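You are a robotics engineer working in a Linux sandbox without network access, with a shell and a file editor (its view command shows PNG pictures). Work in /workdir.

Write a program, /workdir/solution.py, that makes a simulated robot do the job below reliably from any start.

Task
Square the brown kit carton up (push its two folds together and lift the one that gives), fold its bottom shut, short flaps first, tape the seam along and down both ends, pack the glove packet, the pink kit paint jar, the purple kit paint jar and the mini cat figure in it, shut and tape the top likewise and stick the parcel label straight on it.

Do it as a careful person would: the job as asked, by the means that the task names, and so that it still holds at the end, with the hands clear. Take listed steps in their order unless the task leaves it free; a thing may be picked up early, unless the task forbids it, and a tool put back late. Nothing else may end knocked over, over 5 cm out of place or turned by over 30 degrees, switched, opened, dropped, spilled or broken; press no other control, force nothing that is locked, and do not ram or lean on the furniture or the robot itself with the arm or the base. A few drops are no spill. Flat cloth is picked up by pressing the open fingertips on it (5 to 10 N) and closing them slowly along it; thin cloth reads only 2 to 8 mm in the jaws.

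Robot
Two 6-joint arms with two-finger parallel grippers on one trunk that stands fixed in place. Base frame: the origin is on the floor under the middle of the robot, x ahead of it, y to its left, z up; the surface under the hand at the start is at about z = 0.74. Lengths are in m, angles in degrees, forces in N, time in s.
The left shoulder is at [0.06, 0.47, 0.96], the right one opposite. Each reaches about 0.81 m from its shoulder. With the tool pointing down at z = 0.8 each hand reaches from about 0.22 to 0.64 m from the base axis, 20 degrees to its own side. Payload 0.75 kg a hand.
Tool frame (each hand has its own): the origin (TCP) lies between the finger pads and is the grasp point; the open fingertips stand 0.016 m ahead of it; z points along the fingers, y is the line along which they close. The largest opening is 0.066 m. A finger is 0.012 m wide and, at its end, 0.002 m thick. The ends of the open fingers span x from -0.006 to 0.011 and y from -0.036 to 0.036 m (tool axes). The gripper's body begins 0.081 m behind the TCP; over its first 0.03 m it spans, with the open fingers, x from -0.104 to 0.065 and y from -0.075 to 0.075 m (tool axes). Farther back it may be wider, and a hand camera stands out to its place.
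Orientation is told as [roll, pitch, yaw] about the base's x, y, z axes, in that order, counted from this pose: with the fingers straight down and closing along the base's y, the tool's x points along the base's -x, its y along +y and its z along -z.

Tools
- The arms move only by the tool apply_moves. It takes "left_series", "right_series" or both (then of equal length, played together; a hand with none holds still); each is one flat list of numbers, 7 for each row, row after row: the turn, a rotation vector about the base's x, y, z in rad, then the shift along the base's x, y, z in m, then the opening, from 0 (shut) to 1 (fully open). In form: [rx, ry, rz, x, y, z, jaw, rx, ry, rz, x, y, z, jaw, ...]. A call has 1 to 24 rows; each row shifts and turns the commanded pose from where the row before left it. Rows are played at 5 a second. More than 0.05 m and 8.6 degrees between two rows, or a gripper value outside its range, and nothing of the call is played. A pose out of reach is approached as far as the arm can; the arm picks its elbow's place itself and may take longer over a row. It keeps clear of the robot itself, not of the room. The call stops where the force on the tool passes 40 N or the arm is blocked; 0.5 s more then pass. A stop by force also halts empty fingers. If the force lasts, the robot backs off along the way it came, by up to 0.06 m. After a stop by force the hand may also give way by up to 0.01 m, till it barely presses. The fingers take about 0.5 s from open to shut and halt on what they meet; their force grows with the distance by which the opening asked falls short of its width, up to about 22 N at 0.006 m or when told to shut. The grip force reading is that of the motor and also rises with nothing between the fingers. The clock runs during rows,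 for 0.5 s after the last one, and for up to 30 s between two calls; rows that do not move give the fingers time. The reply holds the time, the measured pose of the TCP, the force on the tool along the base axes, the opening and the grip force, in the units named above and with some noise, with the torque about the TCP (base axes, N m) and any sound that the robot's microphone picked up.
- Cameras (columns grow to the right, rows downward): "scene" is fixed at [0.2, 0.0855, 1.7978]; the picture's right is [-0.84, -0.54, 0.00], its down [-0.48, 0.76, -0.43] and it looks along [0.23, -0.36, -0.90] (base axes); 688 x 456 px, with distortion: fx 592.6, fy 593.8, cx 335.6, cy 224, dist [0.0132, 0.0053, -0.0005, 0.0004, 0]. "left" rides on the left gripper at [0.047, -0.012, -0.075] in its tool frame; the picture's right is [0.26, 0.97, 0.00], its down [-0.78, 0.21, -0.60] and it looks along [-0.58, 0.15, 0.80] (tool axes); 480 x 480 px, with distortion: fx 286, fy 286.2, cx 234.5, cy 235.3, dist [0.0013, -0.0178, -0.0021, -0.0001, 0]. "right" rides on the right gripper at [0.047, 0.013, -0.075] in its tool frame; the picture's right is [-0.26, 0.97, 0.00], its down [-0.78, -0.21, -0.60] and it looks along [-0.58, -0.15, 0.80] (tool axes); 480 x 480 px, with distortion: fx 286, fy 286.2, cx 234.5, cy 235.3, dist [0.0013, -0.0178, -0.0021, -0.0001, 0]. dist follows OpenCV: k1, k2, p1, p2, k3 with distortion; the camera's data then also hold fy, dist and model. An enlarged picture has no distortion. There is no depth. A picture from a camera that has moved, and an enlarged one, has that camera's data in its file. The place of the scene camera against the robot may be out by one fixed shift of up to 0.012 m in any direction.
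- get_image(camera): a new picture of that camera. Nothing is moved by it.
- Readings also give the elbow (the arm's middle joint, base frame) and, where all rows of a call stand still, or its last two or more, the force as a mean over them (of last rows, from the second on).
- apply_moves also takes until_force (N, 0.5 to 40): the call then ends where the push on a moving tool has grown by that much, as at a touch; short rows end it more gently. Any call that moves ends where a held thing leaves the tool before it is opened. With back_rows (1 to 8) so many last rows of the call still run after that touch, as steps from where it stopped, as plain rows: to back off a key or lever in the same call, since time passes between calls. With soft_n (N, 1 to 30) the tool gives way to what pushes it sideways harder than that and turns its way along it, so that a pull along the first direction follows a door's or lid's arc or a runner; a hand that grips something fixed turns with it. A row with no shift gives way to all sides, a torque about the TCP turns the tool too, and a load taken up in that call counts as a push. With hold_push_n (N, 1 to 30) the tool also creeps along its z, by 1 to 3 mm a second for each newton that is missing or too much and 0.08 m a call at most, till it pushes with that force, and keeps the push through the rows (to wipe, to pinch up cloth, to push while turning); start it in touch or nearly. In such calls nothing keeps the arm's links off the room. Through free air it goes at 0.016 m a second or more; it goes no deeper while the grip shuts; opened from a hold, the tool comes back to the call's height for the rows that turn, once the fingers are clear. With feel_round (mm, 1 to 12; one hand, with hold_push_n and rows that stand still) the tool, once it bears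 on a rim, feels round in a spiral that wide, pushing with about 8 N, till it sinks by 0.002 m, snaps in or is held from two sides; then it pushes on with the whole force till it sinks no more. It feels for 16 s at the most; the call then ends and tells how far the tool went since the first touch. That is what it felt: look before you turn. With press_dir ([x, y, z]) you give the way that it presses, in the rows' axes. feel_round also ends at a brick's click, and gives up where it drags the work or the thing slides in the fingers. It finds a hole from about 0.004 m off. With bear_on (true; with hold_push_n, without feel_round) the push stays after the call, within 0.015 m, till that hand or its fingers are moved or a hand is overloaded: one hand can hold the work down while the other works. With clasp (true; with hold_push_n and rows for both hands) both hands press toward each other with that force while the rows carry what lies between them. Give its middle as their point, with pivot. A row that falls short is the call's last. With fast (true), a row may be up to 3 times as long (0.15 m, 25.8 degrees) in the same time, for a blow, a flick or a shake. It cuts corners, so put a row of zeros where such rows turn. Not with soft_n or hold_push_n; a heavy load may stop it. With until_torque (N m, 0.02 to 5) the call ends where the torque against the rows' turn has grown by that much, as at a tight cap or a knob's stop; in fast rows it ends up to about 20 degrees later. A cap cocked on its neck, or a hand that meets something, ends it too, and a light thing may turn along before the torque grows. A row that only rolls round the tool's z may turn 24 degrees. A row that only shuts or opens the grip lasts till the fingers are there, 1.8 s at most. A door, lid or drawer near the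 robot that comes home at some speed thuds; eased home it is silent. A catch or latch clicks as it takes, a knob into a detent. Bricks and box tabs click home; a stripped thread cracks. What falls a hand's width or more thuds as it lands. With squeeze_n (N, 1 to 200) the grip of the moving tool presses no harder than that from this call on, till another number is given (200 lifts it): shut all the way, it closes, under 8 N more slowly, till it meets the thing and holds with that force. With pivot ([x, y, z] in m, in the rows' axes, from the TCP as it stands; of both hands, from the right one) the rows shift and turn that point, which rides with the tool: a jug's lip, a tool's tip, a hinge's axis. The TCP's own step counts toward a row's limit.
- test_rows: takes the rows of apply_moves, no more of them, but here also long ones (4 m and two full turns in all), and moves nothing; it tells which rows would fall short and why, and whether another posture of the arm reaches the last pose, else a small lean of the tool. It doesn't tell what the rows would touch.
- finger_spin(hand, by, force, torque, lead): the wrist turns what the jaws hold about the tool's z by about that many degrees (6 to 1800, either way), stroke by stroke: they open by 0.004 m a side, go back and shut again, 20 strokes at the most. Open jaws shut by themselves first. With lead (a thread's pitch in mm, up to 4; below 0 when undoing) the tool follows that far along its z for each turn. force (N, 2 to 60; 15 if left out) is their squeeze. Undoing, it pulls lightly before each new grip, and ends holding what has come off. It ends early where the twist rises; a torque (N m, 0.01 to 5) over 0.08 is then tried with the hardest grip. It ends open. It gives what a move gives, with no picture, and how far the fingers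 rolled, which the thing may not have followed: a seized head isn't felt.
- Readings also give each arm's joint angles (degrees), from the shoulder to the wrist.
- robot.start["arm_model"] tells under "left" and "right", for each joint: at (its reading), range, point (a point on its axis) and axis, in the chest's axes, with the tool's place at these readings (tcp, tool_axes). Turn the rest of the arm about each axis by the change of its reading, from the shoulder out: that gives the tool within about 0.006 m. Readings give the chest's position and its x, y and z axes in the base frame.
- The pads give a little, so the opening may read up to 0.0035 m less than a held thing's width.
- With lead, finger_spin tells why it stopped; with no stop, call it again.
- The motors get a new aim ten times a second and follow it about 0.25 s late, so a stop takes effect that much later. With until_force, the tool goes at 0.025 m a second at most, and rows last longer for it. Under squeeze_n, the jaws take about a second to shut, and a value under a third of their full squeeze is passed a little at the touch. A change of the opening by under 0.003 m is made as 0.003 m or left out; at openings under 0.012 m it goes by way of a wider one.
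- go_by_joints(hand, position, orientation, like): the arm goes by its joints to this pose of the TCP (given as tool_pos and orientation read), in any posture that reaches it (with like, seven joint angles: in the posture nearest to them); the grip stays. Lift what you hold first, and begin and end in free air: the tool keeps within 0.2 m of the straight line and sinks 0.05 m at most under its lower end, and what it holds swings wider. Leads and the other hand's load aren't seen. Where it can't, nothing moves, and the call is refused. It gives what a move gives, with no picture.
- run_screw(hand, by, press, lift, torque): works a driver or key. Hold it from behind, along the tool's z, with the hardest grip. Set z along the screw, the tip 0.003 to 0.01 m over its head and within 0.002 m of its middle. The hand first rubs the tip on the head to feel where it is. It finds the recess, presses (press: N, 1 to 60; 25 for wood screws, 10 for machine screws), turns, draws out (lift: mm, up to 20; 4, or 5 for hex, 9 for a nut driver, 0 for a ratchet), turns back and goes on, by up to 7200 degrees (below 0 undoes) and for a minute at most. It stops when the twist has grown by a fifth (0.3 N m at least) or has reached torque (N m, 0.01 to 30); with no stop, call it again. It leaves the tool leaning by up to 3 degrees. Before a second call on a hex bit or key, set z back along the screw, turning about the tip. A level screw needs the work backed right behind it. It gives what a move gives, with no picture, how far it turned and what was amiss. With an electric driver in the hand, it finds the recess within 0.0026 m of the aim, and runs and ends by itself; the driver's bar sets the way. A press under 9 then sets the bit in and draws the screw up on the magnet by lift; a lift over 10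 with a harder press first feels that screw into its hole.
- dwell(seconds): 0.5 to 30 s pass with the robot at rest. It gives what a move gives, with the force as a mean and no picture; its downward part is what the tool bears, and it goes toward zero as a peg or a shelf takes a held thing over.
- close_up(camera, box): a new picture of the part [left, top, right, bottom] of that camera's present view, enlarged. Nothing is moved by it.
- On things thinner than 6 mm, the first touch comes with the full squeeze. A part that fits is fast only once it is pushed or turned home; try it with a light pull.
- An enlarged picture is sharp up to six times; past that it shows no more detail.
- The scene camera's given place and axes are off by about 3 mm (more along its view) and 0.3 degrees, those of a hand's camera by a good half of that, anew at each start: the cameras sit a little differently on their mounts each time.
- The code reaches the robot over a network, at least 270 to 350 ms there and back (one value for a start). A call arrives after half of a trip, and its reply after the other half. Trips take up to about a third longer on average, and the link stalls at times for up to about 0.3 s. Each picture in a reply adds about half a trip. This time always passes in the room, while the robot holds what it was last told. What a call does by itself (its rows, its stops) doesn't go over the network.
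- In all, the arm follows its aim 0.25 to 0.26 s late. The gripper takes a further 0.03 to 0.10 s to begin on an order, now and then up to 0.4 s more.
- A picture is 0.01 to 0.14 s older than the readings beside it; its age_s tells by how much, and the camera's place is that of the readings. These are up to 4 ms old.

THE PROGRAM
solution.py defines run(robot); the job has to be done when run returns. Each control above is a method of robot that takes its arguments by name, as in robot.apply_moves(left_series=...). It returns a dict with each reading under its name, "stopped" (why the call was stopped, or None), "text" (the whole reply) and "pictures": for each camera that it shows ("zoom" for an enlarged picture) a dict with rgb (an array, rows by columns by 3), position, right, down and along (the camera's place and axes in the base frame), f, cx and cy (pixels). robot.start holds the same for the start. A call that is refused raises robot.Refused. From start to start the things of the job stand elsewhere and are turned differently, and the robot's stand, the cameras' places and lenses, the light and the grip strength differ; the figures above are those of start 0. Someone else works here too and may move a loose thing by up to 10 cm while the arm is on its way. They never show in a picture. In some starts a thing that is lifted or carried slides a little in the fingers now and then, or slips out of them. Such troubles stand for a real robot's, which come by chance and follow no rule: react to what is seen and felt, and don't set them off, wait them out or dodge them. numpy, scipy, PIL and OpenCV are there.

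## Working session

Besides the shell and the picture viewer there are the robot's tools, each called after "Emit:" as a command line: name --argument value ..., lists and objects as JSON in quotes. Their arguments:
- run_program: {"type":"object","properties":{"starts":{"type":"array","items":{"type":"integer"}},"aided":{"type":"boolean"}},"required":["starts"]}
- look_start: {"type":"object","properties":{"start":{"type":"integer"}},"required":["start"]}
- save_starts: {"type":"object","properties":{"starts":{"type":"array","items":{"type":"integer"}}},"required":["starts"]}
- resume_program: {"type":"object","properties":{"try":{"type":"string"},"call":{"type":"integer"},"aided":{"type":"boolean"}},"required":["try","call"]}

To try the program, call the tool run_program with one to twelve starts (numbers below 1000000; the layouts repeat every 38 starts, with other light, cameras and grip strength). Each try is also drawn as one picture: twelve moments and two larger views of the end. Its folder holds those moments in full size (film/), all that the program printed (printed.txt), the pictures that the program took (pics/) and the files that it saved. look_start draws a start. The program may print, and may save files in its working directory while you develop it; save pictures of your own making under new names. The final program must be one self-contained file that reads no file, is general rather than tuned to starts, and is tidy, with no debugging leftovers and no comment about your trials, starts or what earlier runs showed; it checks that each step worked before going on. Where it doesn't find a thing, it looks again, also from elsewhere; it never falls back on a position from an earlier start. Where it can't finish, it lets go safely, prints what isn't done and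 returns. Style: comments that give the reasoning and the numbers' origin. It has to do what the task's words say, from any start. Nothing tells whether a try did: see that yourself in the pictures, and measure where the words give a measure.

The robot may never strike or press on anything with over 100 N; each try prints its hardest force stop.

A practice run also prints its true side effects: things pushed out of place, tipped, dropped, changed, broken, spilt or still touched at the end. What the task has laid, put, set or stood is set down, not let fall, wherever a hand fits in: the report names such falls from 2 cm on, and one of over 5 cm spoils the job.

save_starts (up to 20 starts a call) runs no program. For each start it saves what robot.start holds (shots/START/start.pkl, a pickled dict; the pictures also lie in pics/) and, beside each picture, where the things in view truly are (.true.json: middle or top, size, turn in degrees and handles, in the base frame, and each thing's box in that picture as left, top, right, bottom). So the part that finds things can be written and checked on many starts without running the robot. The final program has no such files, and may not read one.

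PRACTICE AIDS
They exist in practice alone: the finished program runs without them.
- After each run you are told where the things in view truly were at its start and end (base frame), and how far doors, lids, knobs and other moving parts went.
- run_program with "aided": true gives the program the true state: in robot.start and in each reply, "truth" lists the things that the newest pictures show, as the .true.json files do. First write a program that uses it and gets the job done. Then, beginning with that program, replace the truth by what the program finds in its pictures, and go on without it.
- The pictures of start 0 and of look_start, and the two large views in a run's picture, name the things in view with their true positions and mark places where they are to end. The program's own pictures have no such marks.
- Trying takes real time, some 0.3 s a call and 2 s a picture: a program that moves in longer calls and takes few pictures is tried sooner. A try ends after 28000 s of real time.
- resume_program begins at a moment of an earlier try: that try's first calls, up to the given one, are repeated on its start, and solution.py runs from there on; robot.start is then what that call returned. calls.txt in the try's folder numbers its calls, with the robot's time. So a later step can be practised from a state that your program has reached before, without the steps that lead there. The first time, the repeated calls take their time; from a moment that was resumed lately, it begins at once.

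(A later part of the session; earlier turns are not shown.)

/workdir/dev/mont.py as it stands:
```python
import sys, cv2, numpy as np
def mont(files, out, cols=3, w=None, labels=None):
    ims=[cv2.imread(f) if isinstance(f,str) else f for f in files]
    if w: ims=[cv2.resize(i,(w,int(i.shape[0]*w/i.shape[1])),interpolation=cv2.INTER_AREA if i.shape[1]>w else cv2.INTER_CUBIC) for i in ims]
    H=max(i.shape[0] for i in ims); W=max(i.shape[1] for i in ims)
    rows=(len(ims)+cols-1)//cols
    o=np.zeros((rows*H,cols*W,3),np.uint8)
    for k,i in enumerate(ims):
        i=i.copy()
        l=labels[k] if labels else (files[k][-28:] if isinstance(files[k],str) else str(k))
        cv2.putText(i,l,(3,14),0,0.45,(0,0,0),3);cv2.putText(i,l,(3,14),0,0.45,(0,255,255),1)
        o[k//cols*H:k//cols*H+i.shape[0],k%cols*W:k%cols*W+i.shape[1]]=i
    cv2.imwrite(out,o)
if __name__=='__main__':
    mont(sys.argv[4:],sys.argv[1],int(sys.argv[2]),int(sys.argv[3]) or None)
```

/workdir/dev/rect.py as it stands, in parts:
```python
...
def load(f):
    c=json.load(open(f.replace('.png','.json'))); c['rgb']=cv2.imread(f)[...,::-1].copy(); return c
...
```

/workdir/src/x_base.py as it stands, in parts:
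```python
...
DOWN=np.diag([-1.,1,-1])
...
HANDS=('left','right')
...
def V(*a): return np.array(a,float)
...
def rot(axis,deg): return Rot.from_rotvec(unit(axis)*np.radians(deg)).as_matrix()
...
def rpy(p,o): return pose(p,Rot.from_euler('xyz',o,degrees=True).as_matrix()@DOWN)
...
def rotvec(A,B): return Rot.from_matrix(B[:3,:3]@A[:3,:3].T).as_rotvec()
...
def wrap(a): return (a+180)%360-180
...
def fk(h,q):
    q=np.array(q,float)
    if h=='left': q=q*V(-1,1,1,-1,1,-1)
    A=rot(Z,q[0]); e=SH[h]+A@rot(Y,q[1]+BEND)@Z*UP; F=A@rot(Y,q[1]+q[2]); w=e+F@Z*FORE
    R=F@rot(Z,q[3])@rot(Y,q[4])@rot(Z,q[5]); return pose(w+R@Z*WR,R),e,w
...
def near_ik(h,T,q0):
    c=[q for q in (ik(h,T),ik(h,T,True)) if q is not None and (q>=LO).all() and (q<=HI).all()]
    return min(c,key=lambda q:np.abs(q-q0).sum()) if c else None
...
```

Emit:
run_program --starts '[30,32]' --aided true

```text
start 30: the program ran to its end; ended at 691 s after 286 calls; force stops 0; side effects: pk gloves broken; pk pink is still touched; pk gloves is still touched; picture: runs/014_start30/film.png
truly, at the start (base frame, m): brown kit carton middle [0.443, -0.301, 0.742], turned -104.0 degrees; glove packet middle [0.321, 0.128, 0.753], turned -11.0 degrees; brown kit carton inside top [0.4, -0.29, 0.818], turned -104.0 degrees; kit paint jar middle [0.33, -0.113, 0.765], turned -42.0 degrees; kit paint jar middle [0.531, 0.176, 0.765], turned -106.0 degrees; mini cat figure middle [0.515, -0.133, 0.778], turned -91.0 degrees; parcel label middle [0.474, 0.006, 0.815], turned -58.0 degrees; label feeder middle [0.496, 0.02, 0.777], turned -58.0 degrees; brown kit carton back wall middle [0.405, -0.446, 0.751], turned to 178.0 degrees (shut 90.0, open 0.0); brown kit carton left wall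 middle [0.452, -0.267, 0.748], turned to 2.0 degrees (shut 90.0, open 0.0); brown kit carton back bottom flap middle [0.319, -0.424, 0.751], turned to 0.0 degrees (shut 90.0, open 0.0); brown kit carton front bottom flap middle [0.357, -0.278, 0.742], turned to 0.0 degrees (shut 90.0, open 0.0); brown kit carton left bottom flap middle [0.369, -0.245, 0.748], turned to 0.0 degrees (shut 90.0, open 0.0); brown kit carton back top flap middle [0.491, -0.468, 0.751], turned to 0.0 degrees (shut 90.0, open 0.0); brown kit carton front top flap middle [0.529, -0.323, 0.742], turned to 0.0 degrees (shut 90.0, open 0.0); brown kit carton left top flap middle [0.534, -0.288, 0.748], turned to 0.0 degrees (shut 90.0, open 0.0)
truly, at the end (base frame, m): brown kit carton middle [0.443, -0.301, 0.742], turned -104.0 degrees; glove packet middle [0.2, 0.552, 1.072], turned 0.0 degrees; brown kit carton inside top [0.4, -0.29, 0.818], turned -104.0 degrees; kit paint jar middle [0.203, -0.551, 1.085], turned -79.0 degrees; kit paint jar middle [0.531, 0.176, 0.765], turned -106.0 degrees; mini cat figure middle [0.515, -0.133, 0.778], turned -91.0 degrees; parcel label middle [0.474, 0.006, 0.815], turned -58.0 degrees; brown kit carton back bottom flap middle [0.319, -0.424, 0.751], turned to 0.0 degrees (shut 90.0, open 0.0); brown kit carton back wall middle [0.405, -0.446, 0.751], turned to 178.0 degrees (shut 90.0, open 0.0)
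truly, parts that move: brown kit carton back wall turns from 90 (shut) to 0 (open) degrees: 178 at the start, 178 to 178 on the way, 178 at the end; brown kit carton left wall turns from 90 (shut) to 0 (open) degrees: 2 at the start, 2 to 2 on the way, 2 at the end; brown kit carton back bottom flap turns from 90 (shut) to 0 (open) degrees: 0 at the start, 0 to 0 on the way, 0 at the end; brown kit carton front bottom flap turns from 90 (shut) to 0 (open) degrees: 0 at the start, 0 to 0 on the way, 0 at the end; brown kit carton left bottom flap turns from 90 (shut) to 0 (open) degrees: 0 at the start, 0 to 0 on the way, 0 at the end; brown kit carton back top flap turns from 90 (shut) to 0 (open) degrees: 0 at the start, 0 to 0 on the way, 0 at the end; brown kit carton front top flap turns from 90 (shut) to 0 (open) degrees: 0 at the start, 0 to 0 on the way, 0 at the end; brown kit carton left top flap turns from 90 (shut) to 0 (open) degrees: 0 at the start, 0 to 0 on the way, 0 at the end

start 32: the program ran to its end; ended at 679 s after 282 calls; force stops 0; side effects: pk purple is still touched; pk gloves is still touched; picture: runs/014_start32/film.png
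truly, at the start (base frame, m): glove packet middle [0.381, -0.085, 0.753], turned -146.0 degrees; brown kit carton inside top [0.488, -0.31, 0.818], turned -72.0 degrees; kit paint jar middle [0.557, -0.031, 0.765], turned -141.0 degrees; kit paint jar middle [0.373, 0.179, 0.765], turned -76.0 degrees; mini cat figure middle [0.537, -0.126, 0.778], turned 79.0 degrees; parcel label middle [0.545, 0.103, 0.815], turned -104.0 degrees; label feeder middle [0.571, 0.097, 0.777], turned -104.0 degrees; brown kit carton front bottom flap middle [0.446, -0.324, 0.742], turned to 0.0 degrees (shut 90.0, open 0.0); brown kit carton left bottom flap middle [0.439, -0.29, 0.748], turned to 0.0 degrees (shut 90.0, open 0.0); brown kit carton back bottom flap middle [0.494, -0.467, 0.751], turned to 0.0 degrees (shut 90.0, open 0.0); brown kit carton right bottom flap middle [0.508, -0.499, 0.744], turned to -0.0 degrees (shut 90.0, open 0.0); brown kit carton left wall middle [0.52, -0.263, 0.748], turned to 2.0 degrees (shut 90.0, open 0.0); brown kit carton back wall middle [0.578, -0.439, 0.751], turned to 178.0 degrees (shut 90.0, open 0.0); brown kit carton right wall middle [0.589, -0.472, 0.744], turned to 2.0 degrees (shut 90.0, open 0.0); brown kit carton left top flap middle [0.6, -0.236, 0.748], turned to 0.0 degrees (shut 90.0, open 0.0); brown kit carton front top flap middle [0.615, -0.268, 0.742], turned to 0.0 degrees (shut 90.0, open 0.0)
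truly, at the end (base frame, m): glove packet middle [0.199, -0.547, 1.089], turned 177.0 degrees; brown kit carton inside top [0.488, -0.31, 0.818], turned -72.0 degrees; kit paint jar middle [0.557, -0.031, 0.765], turned -141.0 degrees; kit paint jar middle [0.199, 0.551, 1.093], turned -45.0 degrees; mini cat figure middle [0.537, -0.126, 0.778], turned 79.0 degrees; parcel label middle [0.545, 0.103, 0.815], turned -104.0 degrees; red tape gun middle [0.441, -0.682, 0.769], turned -13.0 degrees
truly, parts that move: brown kit carton front bottom flap turns from 90 (shut) to 0 (open) degrees: 0 at the start, 0 to 0 on the way, 0 at the end; brown kit carton left bottom flap turns from 90 (shut) to 0 (open) degrees: 0 at the start, 0 to 0 on the way, 0 at the end; brown kit carton back bottom flap turns from 90 (shut) to 0 (open) degrees: 0 at the start, 0 to 0 on the way, 0 at the end; brown kit carton right bottom flap turns from 90 (shut) to 0 (open) degrees: -0 at the start, -0 to -0 on the way, -0 at the end; brown kit carton left wall turns from 90 (shut) to 0 (open) degrees: 2 at the start, 2 to 2 on the way, 2 at the end; brown kit carton back wall turns from 90 (shut) to 0 (open) degrees: 178 at the start, 178 to 178 on the way, 178 at the end; brown kit carton right wall turns from 90 (shut) to 0 (open) degrees: 2 at the start, 2 to 2 on the way, 2 at the end; brown kit carton left top flap turns from 90 (shut) to 0 (open) degrees: 0 at the start, 0 to 0 on the way, 0 at the end
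```

```bash
cd /workdir; for d in $(ls -d runs/* | tail -2); do echo $d; cut -c1-200 $d/log.txt | head -8; done
```

```text
runs/014_start30
12 grip r p [0.331, -0.112, 0.773] err [1.0, -0.0, -1.0] [-0.0, 0.0, -0.0] F [-0.0, -0.0, 7.0] w 0.0448 32.9 q [53.0, 35.0, 96.0, -0.0, 48.0, 23.0]
right kit paint jar 3
150 apply_moves !! None ['heard: crack']
150 grip l p [0.32, 0.129, 0.759] err [-5.0, 7.0, -14.0] [2.0, 1.0, -0.0] F [-0.0, 0.0, -0.0] w 0.0419 30.6 q [53.0, 35.0, 101.0, 0.0, 45.0, 41.0]
left glove packet 1
runs/014_start32
13 grip r p [0.381, -0.085, 0.76] err [1.0, -1.0, -2.0] [-0.0, 0.0, -0.0] F [5.0, 5.0, 9.0] w 0.0445 31.4 q [50.0, 45.0, 80.0, 0.0, 55.0, 16.0]
right glove packet 0
146 grip l p [0.373, 0.18, 0.772] err [-0.0, 1.0, -1.0] [0.0, 0.0, 0.0] F [3.0, -0.0, 9.0] w 0.0449 33.3 q [43.0, 33.0, 101.0, 0.0, 46.0, 13.0]
left kit paint jar 3
```

```bash
cd /workdir; ls -l --time-style=full-iso runs/014_start3*/{id.pkl,solution.py,film.png} | cut -c30-; cat > dev/fit1.py <<'E'
exec(open('src/x_base.py').read())
from scipy.optimize import least_squares
np.set_printoptions(precision=2,suppress=True,linewidth=170)
def axes(h,q):
    T0=fk(h,q)[0]; J=np.zeros((6,6))
    for i in range(6):
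        d=np.zeros(6); d[i]=1e-3; T=fk(h,q+d)[0]; J[:3,i]=(T[:3,3]-T0[:3,3])/np.radians(1e-3); J[3:,i]=rotvec(T0,T)/np.radians(1e-3)
    return J
def grav(h,q):
    # torques of unit masses at the elbow, the wrist and the TCP
    def hts(q): T,e,w=fk(h,q); return V(e[2],w[2],T[2,3],T[2,0])
    return np.array([-(hts(q+np.eye(6)[i]*1e-3)-hts(q))/np.radians(1e-3) for i in range(6)])
for run in ('014_start30','014_start32'):
  D=pickle.load(open(f'runs/{run}/id.pkl','rb'))
  for h in HANDS:
    d=[x for x in D if x['h']==h]
    qc=np.array([x['qc'] for x in d]); qm=np.array([near_ik(h,rpy(x['rd'][h+'_tool_pos'],x['rd'][h+'_orientation']),x['qc']) for x in d]); qr=np.array([np.delete(x['rd'][h+'_joint angles'],2) for x in d])
    E=qr-qc; dq=np.diff(qc,axis=0,prepend=qc[:1]); G=np.array([grav(h,q) for q in qr])
    print(run,h,'joint reading vs ik',(qm-qr).std(0))
    for j in range(6):
        m=(np.abs(dq[:,j])>4); A=np.column_stack([np.sign(dq[m,j]),G[m,j,:3],np.ones(m.sum())]); c=np.linalg.lstsq(A,E[m,j],rcond=1e-3)[0]
        print('  j',j,'n',m.sum(),'coef',c,'res',(A@c-E[m,j]).std().round(2))
    C=np.array([x['truth']['centre'] for x in d]); til=np.array([x['truth']['tilt'] for x in d]); yaw=np.array([x['truth']['yaw'] for x in d])
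    Ts=np.array([rpy(x['rd'][h+'_tool_pos'],x['rd'][h+'_orientation']) for x in d]); Js=np.array([axes(h,q) for q in qr])
    def pred(p,mode):
        dq=np.tile(p[6:12],(len(d),1))
        if mode>=1: dq=dq+p[12:18]*np.tanh((G[:,:,2]+G[:,:,1]*0.5+G[:,:,3]*-0.01)*100)
        if mode>=2: dq=dq+p[18:24]*G[:,:,2]/0.3
        dx=np.einsum('nij,nj->ni',Js,np.radians(dq))
        R=Rot.from_rotvec(dx[:,3:]).as_matrix()@Ts[:,:3,:3]; P=Ts[:,:3,3]+dx[:,:3]+R@p[:3]+(p[24:27] if mode>=3 else 0)
        Ro=R@Rot.from_rotvec(p[3:6]).as_matrix()@R0
        return P,np.degrees(np.arccos(np.clip(Ro[:,2,2],-1,1))),np.degrees(np.arctan2(Ro[:,1,0],Ro[:,0,0]))
    best=None
    for a in range(0,360,10):
        R0=DOWN@rot(Z,a); _,t_,y_=pred(np.zeros(27),0); c=np.abs(wrap(y_-yaw)).mean()
        if best is None or c<best[0]: best=(c,a)
    R0=DOWN@rot(Z,best[1])
    for mode in range(4):
        def res(p):
            P,t_,y_=pred(p,mode); return np.r_[((P-C)*1e3).ravel(),(t_-til),wrap(y_-yaw)*(til<50),p[6:]*0.3]
        s=least_squares(res,np.zeros(27),loss='soft_l1'); P,t_,y_=pred(s.x,mode)
        print(' mode',mode,'pos rms',((P-C)*1e3).std(0),'tilt',(t_-til).std().round(2),'off',s.x[6:12],'play',s.x[12:18],'flex',s.x[18:24],s.x[24:]*1e3,'inhand',s.x[:3]*1e3)
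E
python3 dev/fit1.py
```

```text
196 1970-01-01 00:00:00.000000000 +0000 runs/014_start30/film.png
217 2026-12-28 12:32:17.400278276 +0000 runs/014_start30/id.pkl
686 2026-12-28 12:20:44.134201433 +0000 runs/014_start30/solution.py
249 1970-01-01 00:00:00.000000000 +0000 runs/014_start32/film.png
570 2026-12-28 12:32:43.248279366 +0000 runs/014_start32/id.pkl
686 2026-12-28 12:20:43.335249442 +0000 runs/014_start32/solution.py
014_start30 left joint reading vs ik [0.05 0.05 0.08 0.07 0.07 0.07]
  j 0 n 43 coef [-0.18 -0.   -0.   -0.    0.14] res 0.17
  j 1 n 40 coef [-1.13 -3.27  6.03  2.38 -1.91] res 0.25
  j 2 n 41 coef [-0.53  0.   -4.52 -0.82  1.74] res 0.33
  j 3 n 41 coef [-0.36 -0.    0.    3.32  0.03] res 0.37
  j 4 n 45 coef [-0.3  -0.    0.    1.68  0.09] res 0.25
  j 5 n 41 coef [-0.24  0.    0.    0.   -0.12] res 0.49
 mode 0 pos rms [3.03 3.35 3.3 ] tilt 3.21 off [ 0.53 -0.19  0.15 -1.54 -0.27  1.67] play [0. 0. 0. 0. 0. 0.] flex [0. 0. 0. 0. 0. 0.] [0. 0. 0.] inhand [-2.37 -0.31 15.17]
 mode 1 pos rms [3.   3.33 3.29] tilt 3.31 off [ 0.53 -0.1   0.04 -1.53 -0.22  1.71] play [ 0.   -0.1   0.04  0.13  0.05  3.82] flex [0. 0. 0. 0. 0. 0.] [0. 0. 0.] inhand [-2.37 -0.26 15.34]
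 mode 2 pos rms [3.   3.27 3.21] tilt 3.31 off [ 0.51 -0.23  0.33 -1.51 -0.27  2.15] play [-0.   -0.23  0.33  0.08 -0.05  3.82] flex [ 0.    0.16 -0.5   0.12  0.71  0.  ] [0. 0. 0.] inhand [-2.42 -0.34 15.39]
 mode 3 pos rms [2.95 3.3  3.23] tilt 3.31 off [ 0.4  -0.14  0.26 -1.54 -0.19  1.79] play [ 0.   -0.14  0.26  0.04 -0.03  4.05] flex [ 0.    0.08 -0.37  0.35  0.73  0.  ] [-0.18 -1.13  0.68] inhand [-2.51 -0.29 15.34]
014_start30 right joint reading vs ik [0.05 0.05 0.06 0.07 0.06 0.08]
  j 0 n 36 coef [-0.2   0.   -0.   -0.    0.09] res 0.16
  j 1 n 38 coef [-1.03  3.19 -2.43  1.79  1.09] res 0.2
  j 2 n 46 coef [-0.53  0.    3.18 -0.87 -0.23] res 0.24
  j 3 n 43 coef [-0.32 -0.    0.    3.26 -0.07] res 0.21
  j 4 n 41 coef [-0.26  0.    0.    0.68 -0.02] res 0.22
  j 5 n 43 coef [-0.26  0.    0.    0.    0.11] res 0.31
 mode 0 pos rms [1.29 1.47 1.78] tilt 1.29 off [ 0.35 -0.19  0.07 -0.57 -0.19 -0.82] play [0. 0. 0. 0. 0. 0.] flex [0. 0. 0. 0. 0. 0.] [0. 0. 0.] inhand [-1.85  0.03  9.14]
 mode 1 pos rms [1.3  1.48 1.77] tilt 1.29 off [ 0.36 -0.09  0.02 -0.58 -0.17 -0.74] play [-0.   -0.09  0.02  0.09 -0.03  0.34] flex [0. 0. 0. 0. 0. 0.] [0. 0. 0.] inhand [-1.88  0.03  9.17]
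 mode 2 pos rms [1.33 1.38 1.58] tilt 1.32 off [ 0.35  0.03  0.15 -0.58  0.03 -0.92] play [-0.    0.03  0.15 -0.08 -0.15  0.31] flex [-0.   -0.08 -0.38  0.46  0.77  0.  ] [0. 0. 0.] inhand [-1.71  0.09  9.03]
 mode 3 pos rms [1.27 1.32 1.59] tilt 1.3 off [ 0.3   0.15 -0.06 -0.61 -0.12 -0.87] play [-0.    0.15 -0.06 -0.18 -0.11  0.26] flex [ 0.   -0.14 -0.19  0.46  0.55  0.  ] [-1.75 -0.35 -0.15] inhand [-1.89  0.03  9.25]
014_start32 left joint reading vs ik [0.05 0.05 0.07 0.07 0.07 0.07]
  j 0 n 43 coef [-0.18  0.    0.    0.    0.09] res 0.15
  j 1 n 40 coef [-1.02  2.71  0.23  1.29  0.22] res 0.23
  j 2 n 41 coef [-0.38 -0.    1.67 -0.28 -0.13] res 0.21
  j 3 n 41 coef [-0.31  0.    0.    3.75  0.06] res 0.3
  j 4 n 45 coef [-0.23 -0.    0.    1.23  0.06] res 0.19
  j 5 n 41 coef [-0.28  0.    0.    0.   -0.1 ] res 0.39
 mode 0 pos rms [1.05 1.06 0.97] tilt 0.36 off [ 0.93  0.41 -0.39 -2.56  0.49 -0.25] play [0. 0. 0. 0. 0. 0.] flex [0. 0. 0. 0. 0. 0.] [0. 0. 0.] inhand [-0.36  0.3   6.51]
 mode 1 pos rms [1.08 1.05 0.94] tilt 0.36 off [ 0.94  0.21 -0.18 -2.57  0.47 -0.57] play [ 0.    0.21 -0.18 -0.08 -0.05  0.22] flex [0. 0. 0. 0. 0. 0.] [0. 0. 0.] inhand [-0.36  0.3   6.37]
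 mode 2 pos rms [1.18 1.01 0.75] tilt 0.4 off [ 0.94  0.17 -0.42 -2.56  0.43  0.54] play [-0.    0.17 -0.42 -0.24  0.03  0.28] flex [ 0.    0.    0.43  0.66 -0.42  0.  ] [0. 0. 0.] inhand [-0.31  0.16  6.81]
 mode 3 pos rms [0.37 0.44 0.56] tilt 0.33 off [ 0.77 -0.09  0.07 -2.66  0.51 -0.11] play [ 0.   -0.09  0.07 -0.16  0.01  0.23] flex [ 0.    0.14  0.04  0.31 -0.11  0.  ] [ 2.34 -3.    0.11] inhand [-0.23  0.07  5.75]
014_start32 right joint reading vs ik [0.05 0.05 0.07 0.08 0.06 0.08]
  j 0 n 36 coef [-0.24  0.   -0.   -0.    0.02] res 0.12
  j 1 n 38 coef [-0.95  3.4  -1.66  1.28  0.93] res 0.21
  j 2 n 46 coef [-0.51  0.    1.01  0.06 -0.02] res 0.3
  j 3 n 43 coef [-0.29  0.    0.    2.98 -0.05] res 0.19
  j 4 n 41 coef [-0.3   0.    0.    0.49 -0.02] res 0.22
  j 5 n 43 coef [-0.32  0.    0.    0.    0.02] res 0.31
 mode 0 pos rms [0.44 0.78 0.79] tilt 0.32 off [ 0.03 -0.   -0.12 -0.24  0.18  0.05] play [0. 0. 0. 0. 0. 0.] flex [0. 0. 0. 0. 0. 0.] [0. 0. 0.] inhand [0.78 0.18 9.02]
 mode 1 pos rms [0.44 0.77 0.79] tilt 0.32 off [ 0.03 -0.   -0.06 -0.24  0.19  0.03] play [-0.   -0.   -0.06 -0.01  0.04 -0.1 ] flex [0. 0. 0. 0. 0. 0.] [0. 0. 0.] inhand [0.77 0.19 9.04]
 mode 2 pos rms [0.44 0.79 0.59] tilt 0.31 off [ 0.03  0.2  -0.2  -0.24  0.27  0.05] play [-0.    0.2  -0.2  -0.08  0.02 -0.1 ] flex [-0.   -0.23  0.19  0.21 -0.1   0.  ] [0. 0. 0.] inhand [0.84 0.18 8.86]
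 mode 3 pos rms [0.37 0.34 0.57] tilt 0.31 off [ 0.1  -0.02  0.06 -0.24  0.43 -0.01] play [ 0.   -0.02  0.06  0.03 -0.01 -0.08] flex [-0.   -0.11 -0.03  0.15  0.11 -0.  ] [ 2.14  0.35 -0.29] inhand [0.89 0.21 8.61]
```

```bash
cd /workdir && ls && cat src/x_base.py && cat dev/mk.py && cat dev/last.sh
```

```text
dev
exp
pics
runs
shots
solution.py
src
start0
v
import numpy as np, cv2, json, pickle, warnings
warnings.simplefilter('ignore')
from scipy.spatial.transform import Rotation as Rot
TABLE=0.74
DOWN=np.diag([-1.,1,-1])
SH={'left':np.array([0.06,0.47,0.96]),'right':np.array([0.06,-0.47,0.96])}
HANDS=('left','right')
X,Y,Z=np.eye(3)
def V(*a): return np.array(a,float)
def unit(v): v=np.asarray(v,float); return v/np.linalg.norm(v)
def rot(axis,deg): return Rot.from_rotvec(unit(axis)*np.radians(deg)).as_matrix()
def pose(p,R=np.eye(3)):
    T=np.eye(4); T[:3,:3]=R; T[:3,3]=p; return T
def inv(T): return np.linalg.inv(T)
def at(T,p): return np.asarray(p,float)@T[:3,:3].T+T[:3,3]
def shifted(T,d): T=T.copy(); T[:3,3]+=d; return T
def turned(T,axis,deg,about=None):
    about=T[:3,3] if about is None else np.asarray(about,float)
    R=rot(axis,deg); return pose(about+R@(T[:3,3]-about),R@T[:3,:3])
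def tool(p,z,y):
    z=unit(z); y=unit(np.asarray(y,float)-z*(z@np.asarray(y,float))); return pose(p,np.column_stack([np.cross(y,z),y,z]))
def rpy(p,o): return pose(p,Rot.from_euler('xyz',o,degrees=True).as_matrix()@DOWN)
def ori(T): return [float(a) for a in Rot.from_matrix(T[:3,:3]@DOWN.T).as_euler('xyz',degrees=True)]
def rotvec(A,B): return Rot.from_matrix(B[:3,:3]@A[:3,:3].T).as_rotvec()
def between(A,B,s): return pose(A[:3,3]+s*(B[:3,3]-A[:3,3]),Rot.from_rotvec(s*rotvec(A,B)).as_matrix()@A[:3,:3])
def wrap(a): return (a+180)%360-180
LO=V(-175,-104,2,-175,-105,-175); HI=V(175,70,178,175,126,175)
UP,FORE,WR,BEND=np.hypot(.3,.06),.3,.2,np.degrees(np.arctan(.2))
def fk(h,q):
    q=np.array(q,float)
    if h=='left': q=q*V(-1,1,1,-1,1,-1)
    A=rot(Z,q[0]); e=SH[h]+A@rot(Y,q[1]+BEND)@Z*UP; F=A@rot(Y,q[1]+q[2]); w=e+F@Z*FORE
    R=F@rot(Z,q[3])@rot(Y,q[4])@rot(Z,q[5]); return pose(w+R@Z*WR,R),e,w
def ik(h,T,flip=False):
    w=T[:3,3]-WR*T[:3,2]-SH[h]; d=np.linalg.norm(w)
    c=(d*d-UP*UP-FORE*FORE)/(2*UP*FORE)
    if abs(c)>1: return None
    b=np.arccos(c); a=np.arctan2(np.hypot(w[0],w[1]),w[2])-np.arctan2(FORE*np.sin(b),UP+FORE*np.cos(b))
    q1=np.degrees(np.arctan2(w[1],w[0])); q2=np.degrees(a)-BEND; q3=np.degrees(b)+BEND
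    M=(rot(Z,q1)@rot(Y,q2+q3)).T@T[:3,:3]
    q5=np.degrees(np.arccos(np.clip(M[2,2],-1,1))); q4=np.degrees(np.arctan2(M[1,2],M[0,2])); q6=np.degrees(np.arctan2(M[2,1],-M[2,0]))
    if flip: q4,q5,q6=wrap(q4+180),-q5,wrap(q6+180)
    q=V(q1,q2,q3,q4,q5,q6)
    return q*V(-1,1,1,-1,1,-1) if h=='left' else q
def r3(v,n=3): return np.round(np.asarray(v,float),n).tolist()
LOG=[]
def log(*a):
    with open('log.txt','a') as f: print(*a,file=f)
class Bot:
    def __init__(s,robot,state=None):
        s.robot=robot; s.rd=dict(robot.start); s.n=0; s.truth={}; s.mem={}
        if state: s.__dict__.update(state)
        else:
            s.cmd={h:s.tcp(h) for h in HANDS}; s.jaw={h:1. for h in HANDS}; s.mem['cam']={k:v for k,v in robot.start['pictures']['scene'].items() if k!='rgb'}
        s.note(robot.start)
    def note(s,r):
        for t in r.get('truth',[]): s.truth[t['name'].replace('brown kit carton ','')]=dict(t,n=s.n)
    def ck(s,name):
        pickle.dump({k:v for k,v in s.__dict__.items() if k not in('robot',)},open(f'ck_{name}.pkl','wb')); log('CK',name,s.n)
    def tcp(s,h): return rpy(s.rd[h+'_tool_pos'],s.rd[h+'_orientation'])
    def q(s,h): return np.delete(np.array(s.rd[h+'_joint angles']),2)
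    def F(s,h): return np.array(s.rd[h+'_wrist_force'])
    def width(s,h): return s.rd[h+'_grip_width']
    def call(s,name,**k):
        r=getattr(s.robot,name)(**k); s.n+=1
        s.rd.update({a:b for a,b in r.items() if a not in('pictures','truth')}); s.note(r); s.last=r
        extra=[l for l in r['text'].split('\n') if not l.startswith(('left_','right_','chest','t:','taken')) and 'joints allow' not in l and 'of its own' not in l and 'so far' not in l and l!=r['stopped']]
        if extra or r['stopped']: log(s.n,name,'!!',r['stopped'],extra)
        return r
    def say(s,tag,hands=HANDS):
        for h in hands:
            T=s.tcp(h); log(s.n,tag,h[0],'p',r3(T[:3,3]),'err',r3((T[:3,3]-s.cmd[h][:3,3])*1e3,0),r3(np.degrees(rotvec(s.cmd[h],T)),0),'F',r3(s.F(h),0),'w',s.width(h),s.rd[h+'_finger_force'],'q',r3(s.q(h),0))
    def angles(s,tag=''):
        log(s.n,tag,{k.replace('bottom','b').replace('top','t').replace(' flap',''):t['now'] for k,t in sorted(s.truth.items()) if 'now' in t and t['n']==s.n},[(t['centre'],t['yaw'],t['tilt']) for k,t in s.truth.items() if k=='brown kit carton' and t['n']==s.n])
    def pic(s,cam): return s.call('get_image',camera=cam)['pictures'][cam]
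    def zoom(s,cam,box): return s.call('close_up',camera=cam,box=[int(b) for b in box])['pictures']['zoom']
    def look(s,P,r=0.2):
        c=s.mem.get('cam') or {k:v for k,v in s.pic('scene').items() if k!='rgb'}
        s.mem['cam']=c
        d=np.array(P)-c['position']; z=d@c['along']; u=c['cx']+c['f']*(d@c['right'])/z; v=c['cy']+c['f']*(d@c['down'])/z; k=c['f']*r/z
        return s.zoom('scene',[max(0,u-k*1.3),max(0,v-k),min(687,u+k*1.3),min(455,v+k)])
    def joints(s,h,T,like=None):
        k={} if like is None else {'like':[float(a) for a in np.insert(like,2,0)]}
        r=s.call('go_by_joints',hand=h,position=[float(a) for a in T[:3,3]],orientation=ori(T),**k); s.cmd[h]=T.copy(); return r
    def move(s,left=None,right=None,v=0.15,w=35,jaw=None,hold=0,**k):
        paths={h:([p] if isinstance(p,np.ndarray) else list(p)) for h,p in (('left',left),('right',right)) if p is not None}
        for h in (jaw or {}):
            s.jaw[h]=jaw[h]
            if h not in paths: paths[h]=[s.cmd[h]]*max([len(p) for p in paths.values()]+[1])
        rows={h:[] for h in paths}; cur={h:s.cmd[h] for h in paths}; ends=[]
        for i in range(len(next(iter(paths.values())))):
            n=int(np.ceil(max(max(np.linalg.norm(paths[h][i][:3,3]-cur[h][:3,3])/(v/5),np.degrees(np.linalg.norm(rotvec(cur[h],paths[h][i])))/(w/5),1e-3) for h in paths)-1e-6))
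            for h in paths:
                row=list(rotvec(cur[h],paths[h][i])/n)+list((paths[h][i][:3,3]-cur[h][:3,3])/n)+[s.jaw[h]]
                rows[h]+=[row]*n
            ends+=[{h:between(cur[h],paths[h][i],(j+1)/n) for h in paths} for j in range(n)]
            cur={h:paths[h][i] for h in paths}
        for h in paths: rows[h]+=[[0]*6+[s.jaw[h]]]*hold
        ends+=[cur]*hold
        for i in range(0,len(ends),24):
            r=s.call('apply_moves',**{h+'_series':[float(a) for row in rows[h][i:i+24] for a in row] for h in paths},**k)
            if r['stopped']:
                for h in paths: s.cmd[h]=s.tcp(h)
                return r
            for h in paths: s.cmd[h]=ends[min(i+23,len(ends)-1)][h].copy()
        return r
    def go(s,h,T,jaw=None,**k): return s.move(**{h:T},jaw=None if jaw is None else {h:jaw},**k)
    def by(s,h,d,**k): return s.go(h,shifted(s.cmd[h],d),**k)
    def grip(s,h,j,**k): return s.move(jaw={h:j},**k)
def cam_at(h,T):
    return at(T,[0.047,0.013 if h=='right' else -0.012,-0.075])
def view_pose(h,c,target,up):
    sg=1 if h=='right' else -1
    al=unit([-0.58,-0.15*sg,0.80]); ri=unit([-0.26*sg,0.97,0]); ri=unit(ri-al*(al@ri)); dn=np.cross(al,ri)
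    a=unit(np.array(target,float)-c); d=unit(np.array(up,float)-a*(a@np.array(up,float))); r=np.cross(d,a)
    R=np.column_stack([r,d,a])@np.column_stack([ri,dn,al]).T
    return pose(np.array(c)-R@V(0.047,0.013*sg,-0.075),R)
def settle(b,h,T,tol=0.002,n=5,gain=0.9,**k):
    off=b.mem.setdefault('off',{}).get(h,np.zeros(6))
    def aim(): return pose(T[:3,3]+off[:3],Rot.from_rotvec(off[3:]).as_matrix()@T[:3,:3])
    r=b.go(h,aim(),**k)
    for i in range(n):
        M=b.tcp(h); e=np.r_[T[:3,3]-M[:3,3],rotvec(M,T)]
        if r['stopped'] or (np.linalg.norm(e[:3])<tol and np.linalg.norm(e[3:])<0.015): break
        off=off+gain*e; r=b.go(h,aim())
    b.mem['off'][h]=off
    return r
def gun_frame(c,yaw):
    R=rot(Z,yaw); return pose(V(c[0],c[1],0.769)+R@V(0.0365,0.009,0),R)
ROLLER=V(0.105,-0.060,0)
def gun_at(roller,s,phi):
    s=unit(s); h=s*np.cos(np.radians(phi))+Z*np.sin(np.radians(phi)); w=np.cross(Z,s)
    R=np.column_stack([-h,np.cross(w,-h),w]); return pose(np.array(roller)-R@ROLLER,R)
def near_ik(h,T,q0):
    c=[q for q in (ik(h,T),ik(h,T,True)) if q is not None and (q>=LO).all() and (q<=HI).all()]
    return min(c,key=lambda q:np.abs(q-q0).sum()) if c else None
def jgo(b,h,T,q=None,**k):
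    q0=near_ik(h,b.cmd[h],b.q(h)); q0=b.q(h) if q0 is None else q0
    q=near_ik(h,T,q0) if q is None else q
    n=int(np.abs(q-q0).max()/5)+1
    return b.go(h,[fk(h,q0+(q-q0)*(i+1)/n)[0] for i in range(n)],**k)
def gun_truth(b):
    t=b.truth['red tape gun']; c=V(*t['centre']); hd=V(*t['handles'][0]); return t['centre'],t['handles'][0],t['tilt'],t['foot_top_z']
def gun_pred(G):
    return r3(at(G,[-0.0365,-0.009,0])),r3(at(G,[-0.1305,-0.026,0])),round(np.degrees(np.arccos(G[2,2])))
"""mk.py exp/file.py [run_dir ckname]: builds solution.py from the dev base + an experiment"""
import sys,pickle,base64,glob
src=open('src/x_base.py').read()+'\nSTATE=None\n'
if len(sys.argv)>2:
    d=glob.glob(f'runs/{sys.argv[2]}*')[0]
    st=pickle.load(open(f'{d}/ck_{sys.argv[3]}.pkl','rb')); st.pop('last',None)
    src+=f'import base64\nSTATE=pickle.loads(base64.b64decode({base64.b64encode(pickle.dumps(st))!r}))\n'
    print('resume',d,'call',st['n'])
open('solution.py','w').write(src+open(sys.argv[1]).read())
#!/bin/bash
# last.sh cols width [from] : log + montage of the newest run's own pictures
d=$(ls -d runs/* | sort | tail -1); echo $d; cat $d/log.txt | cut -c1-260 | tail -${LINES_:-60}
f=$(ls $d/pics/*.png | grep -v /000_ | tail -n ${3:-12}); [ -n "$f" ] && python3 dev/mont.py v/a.png $1 $2 $f
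```

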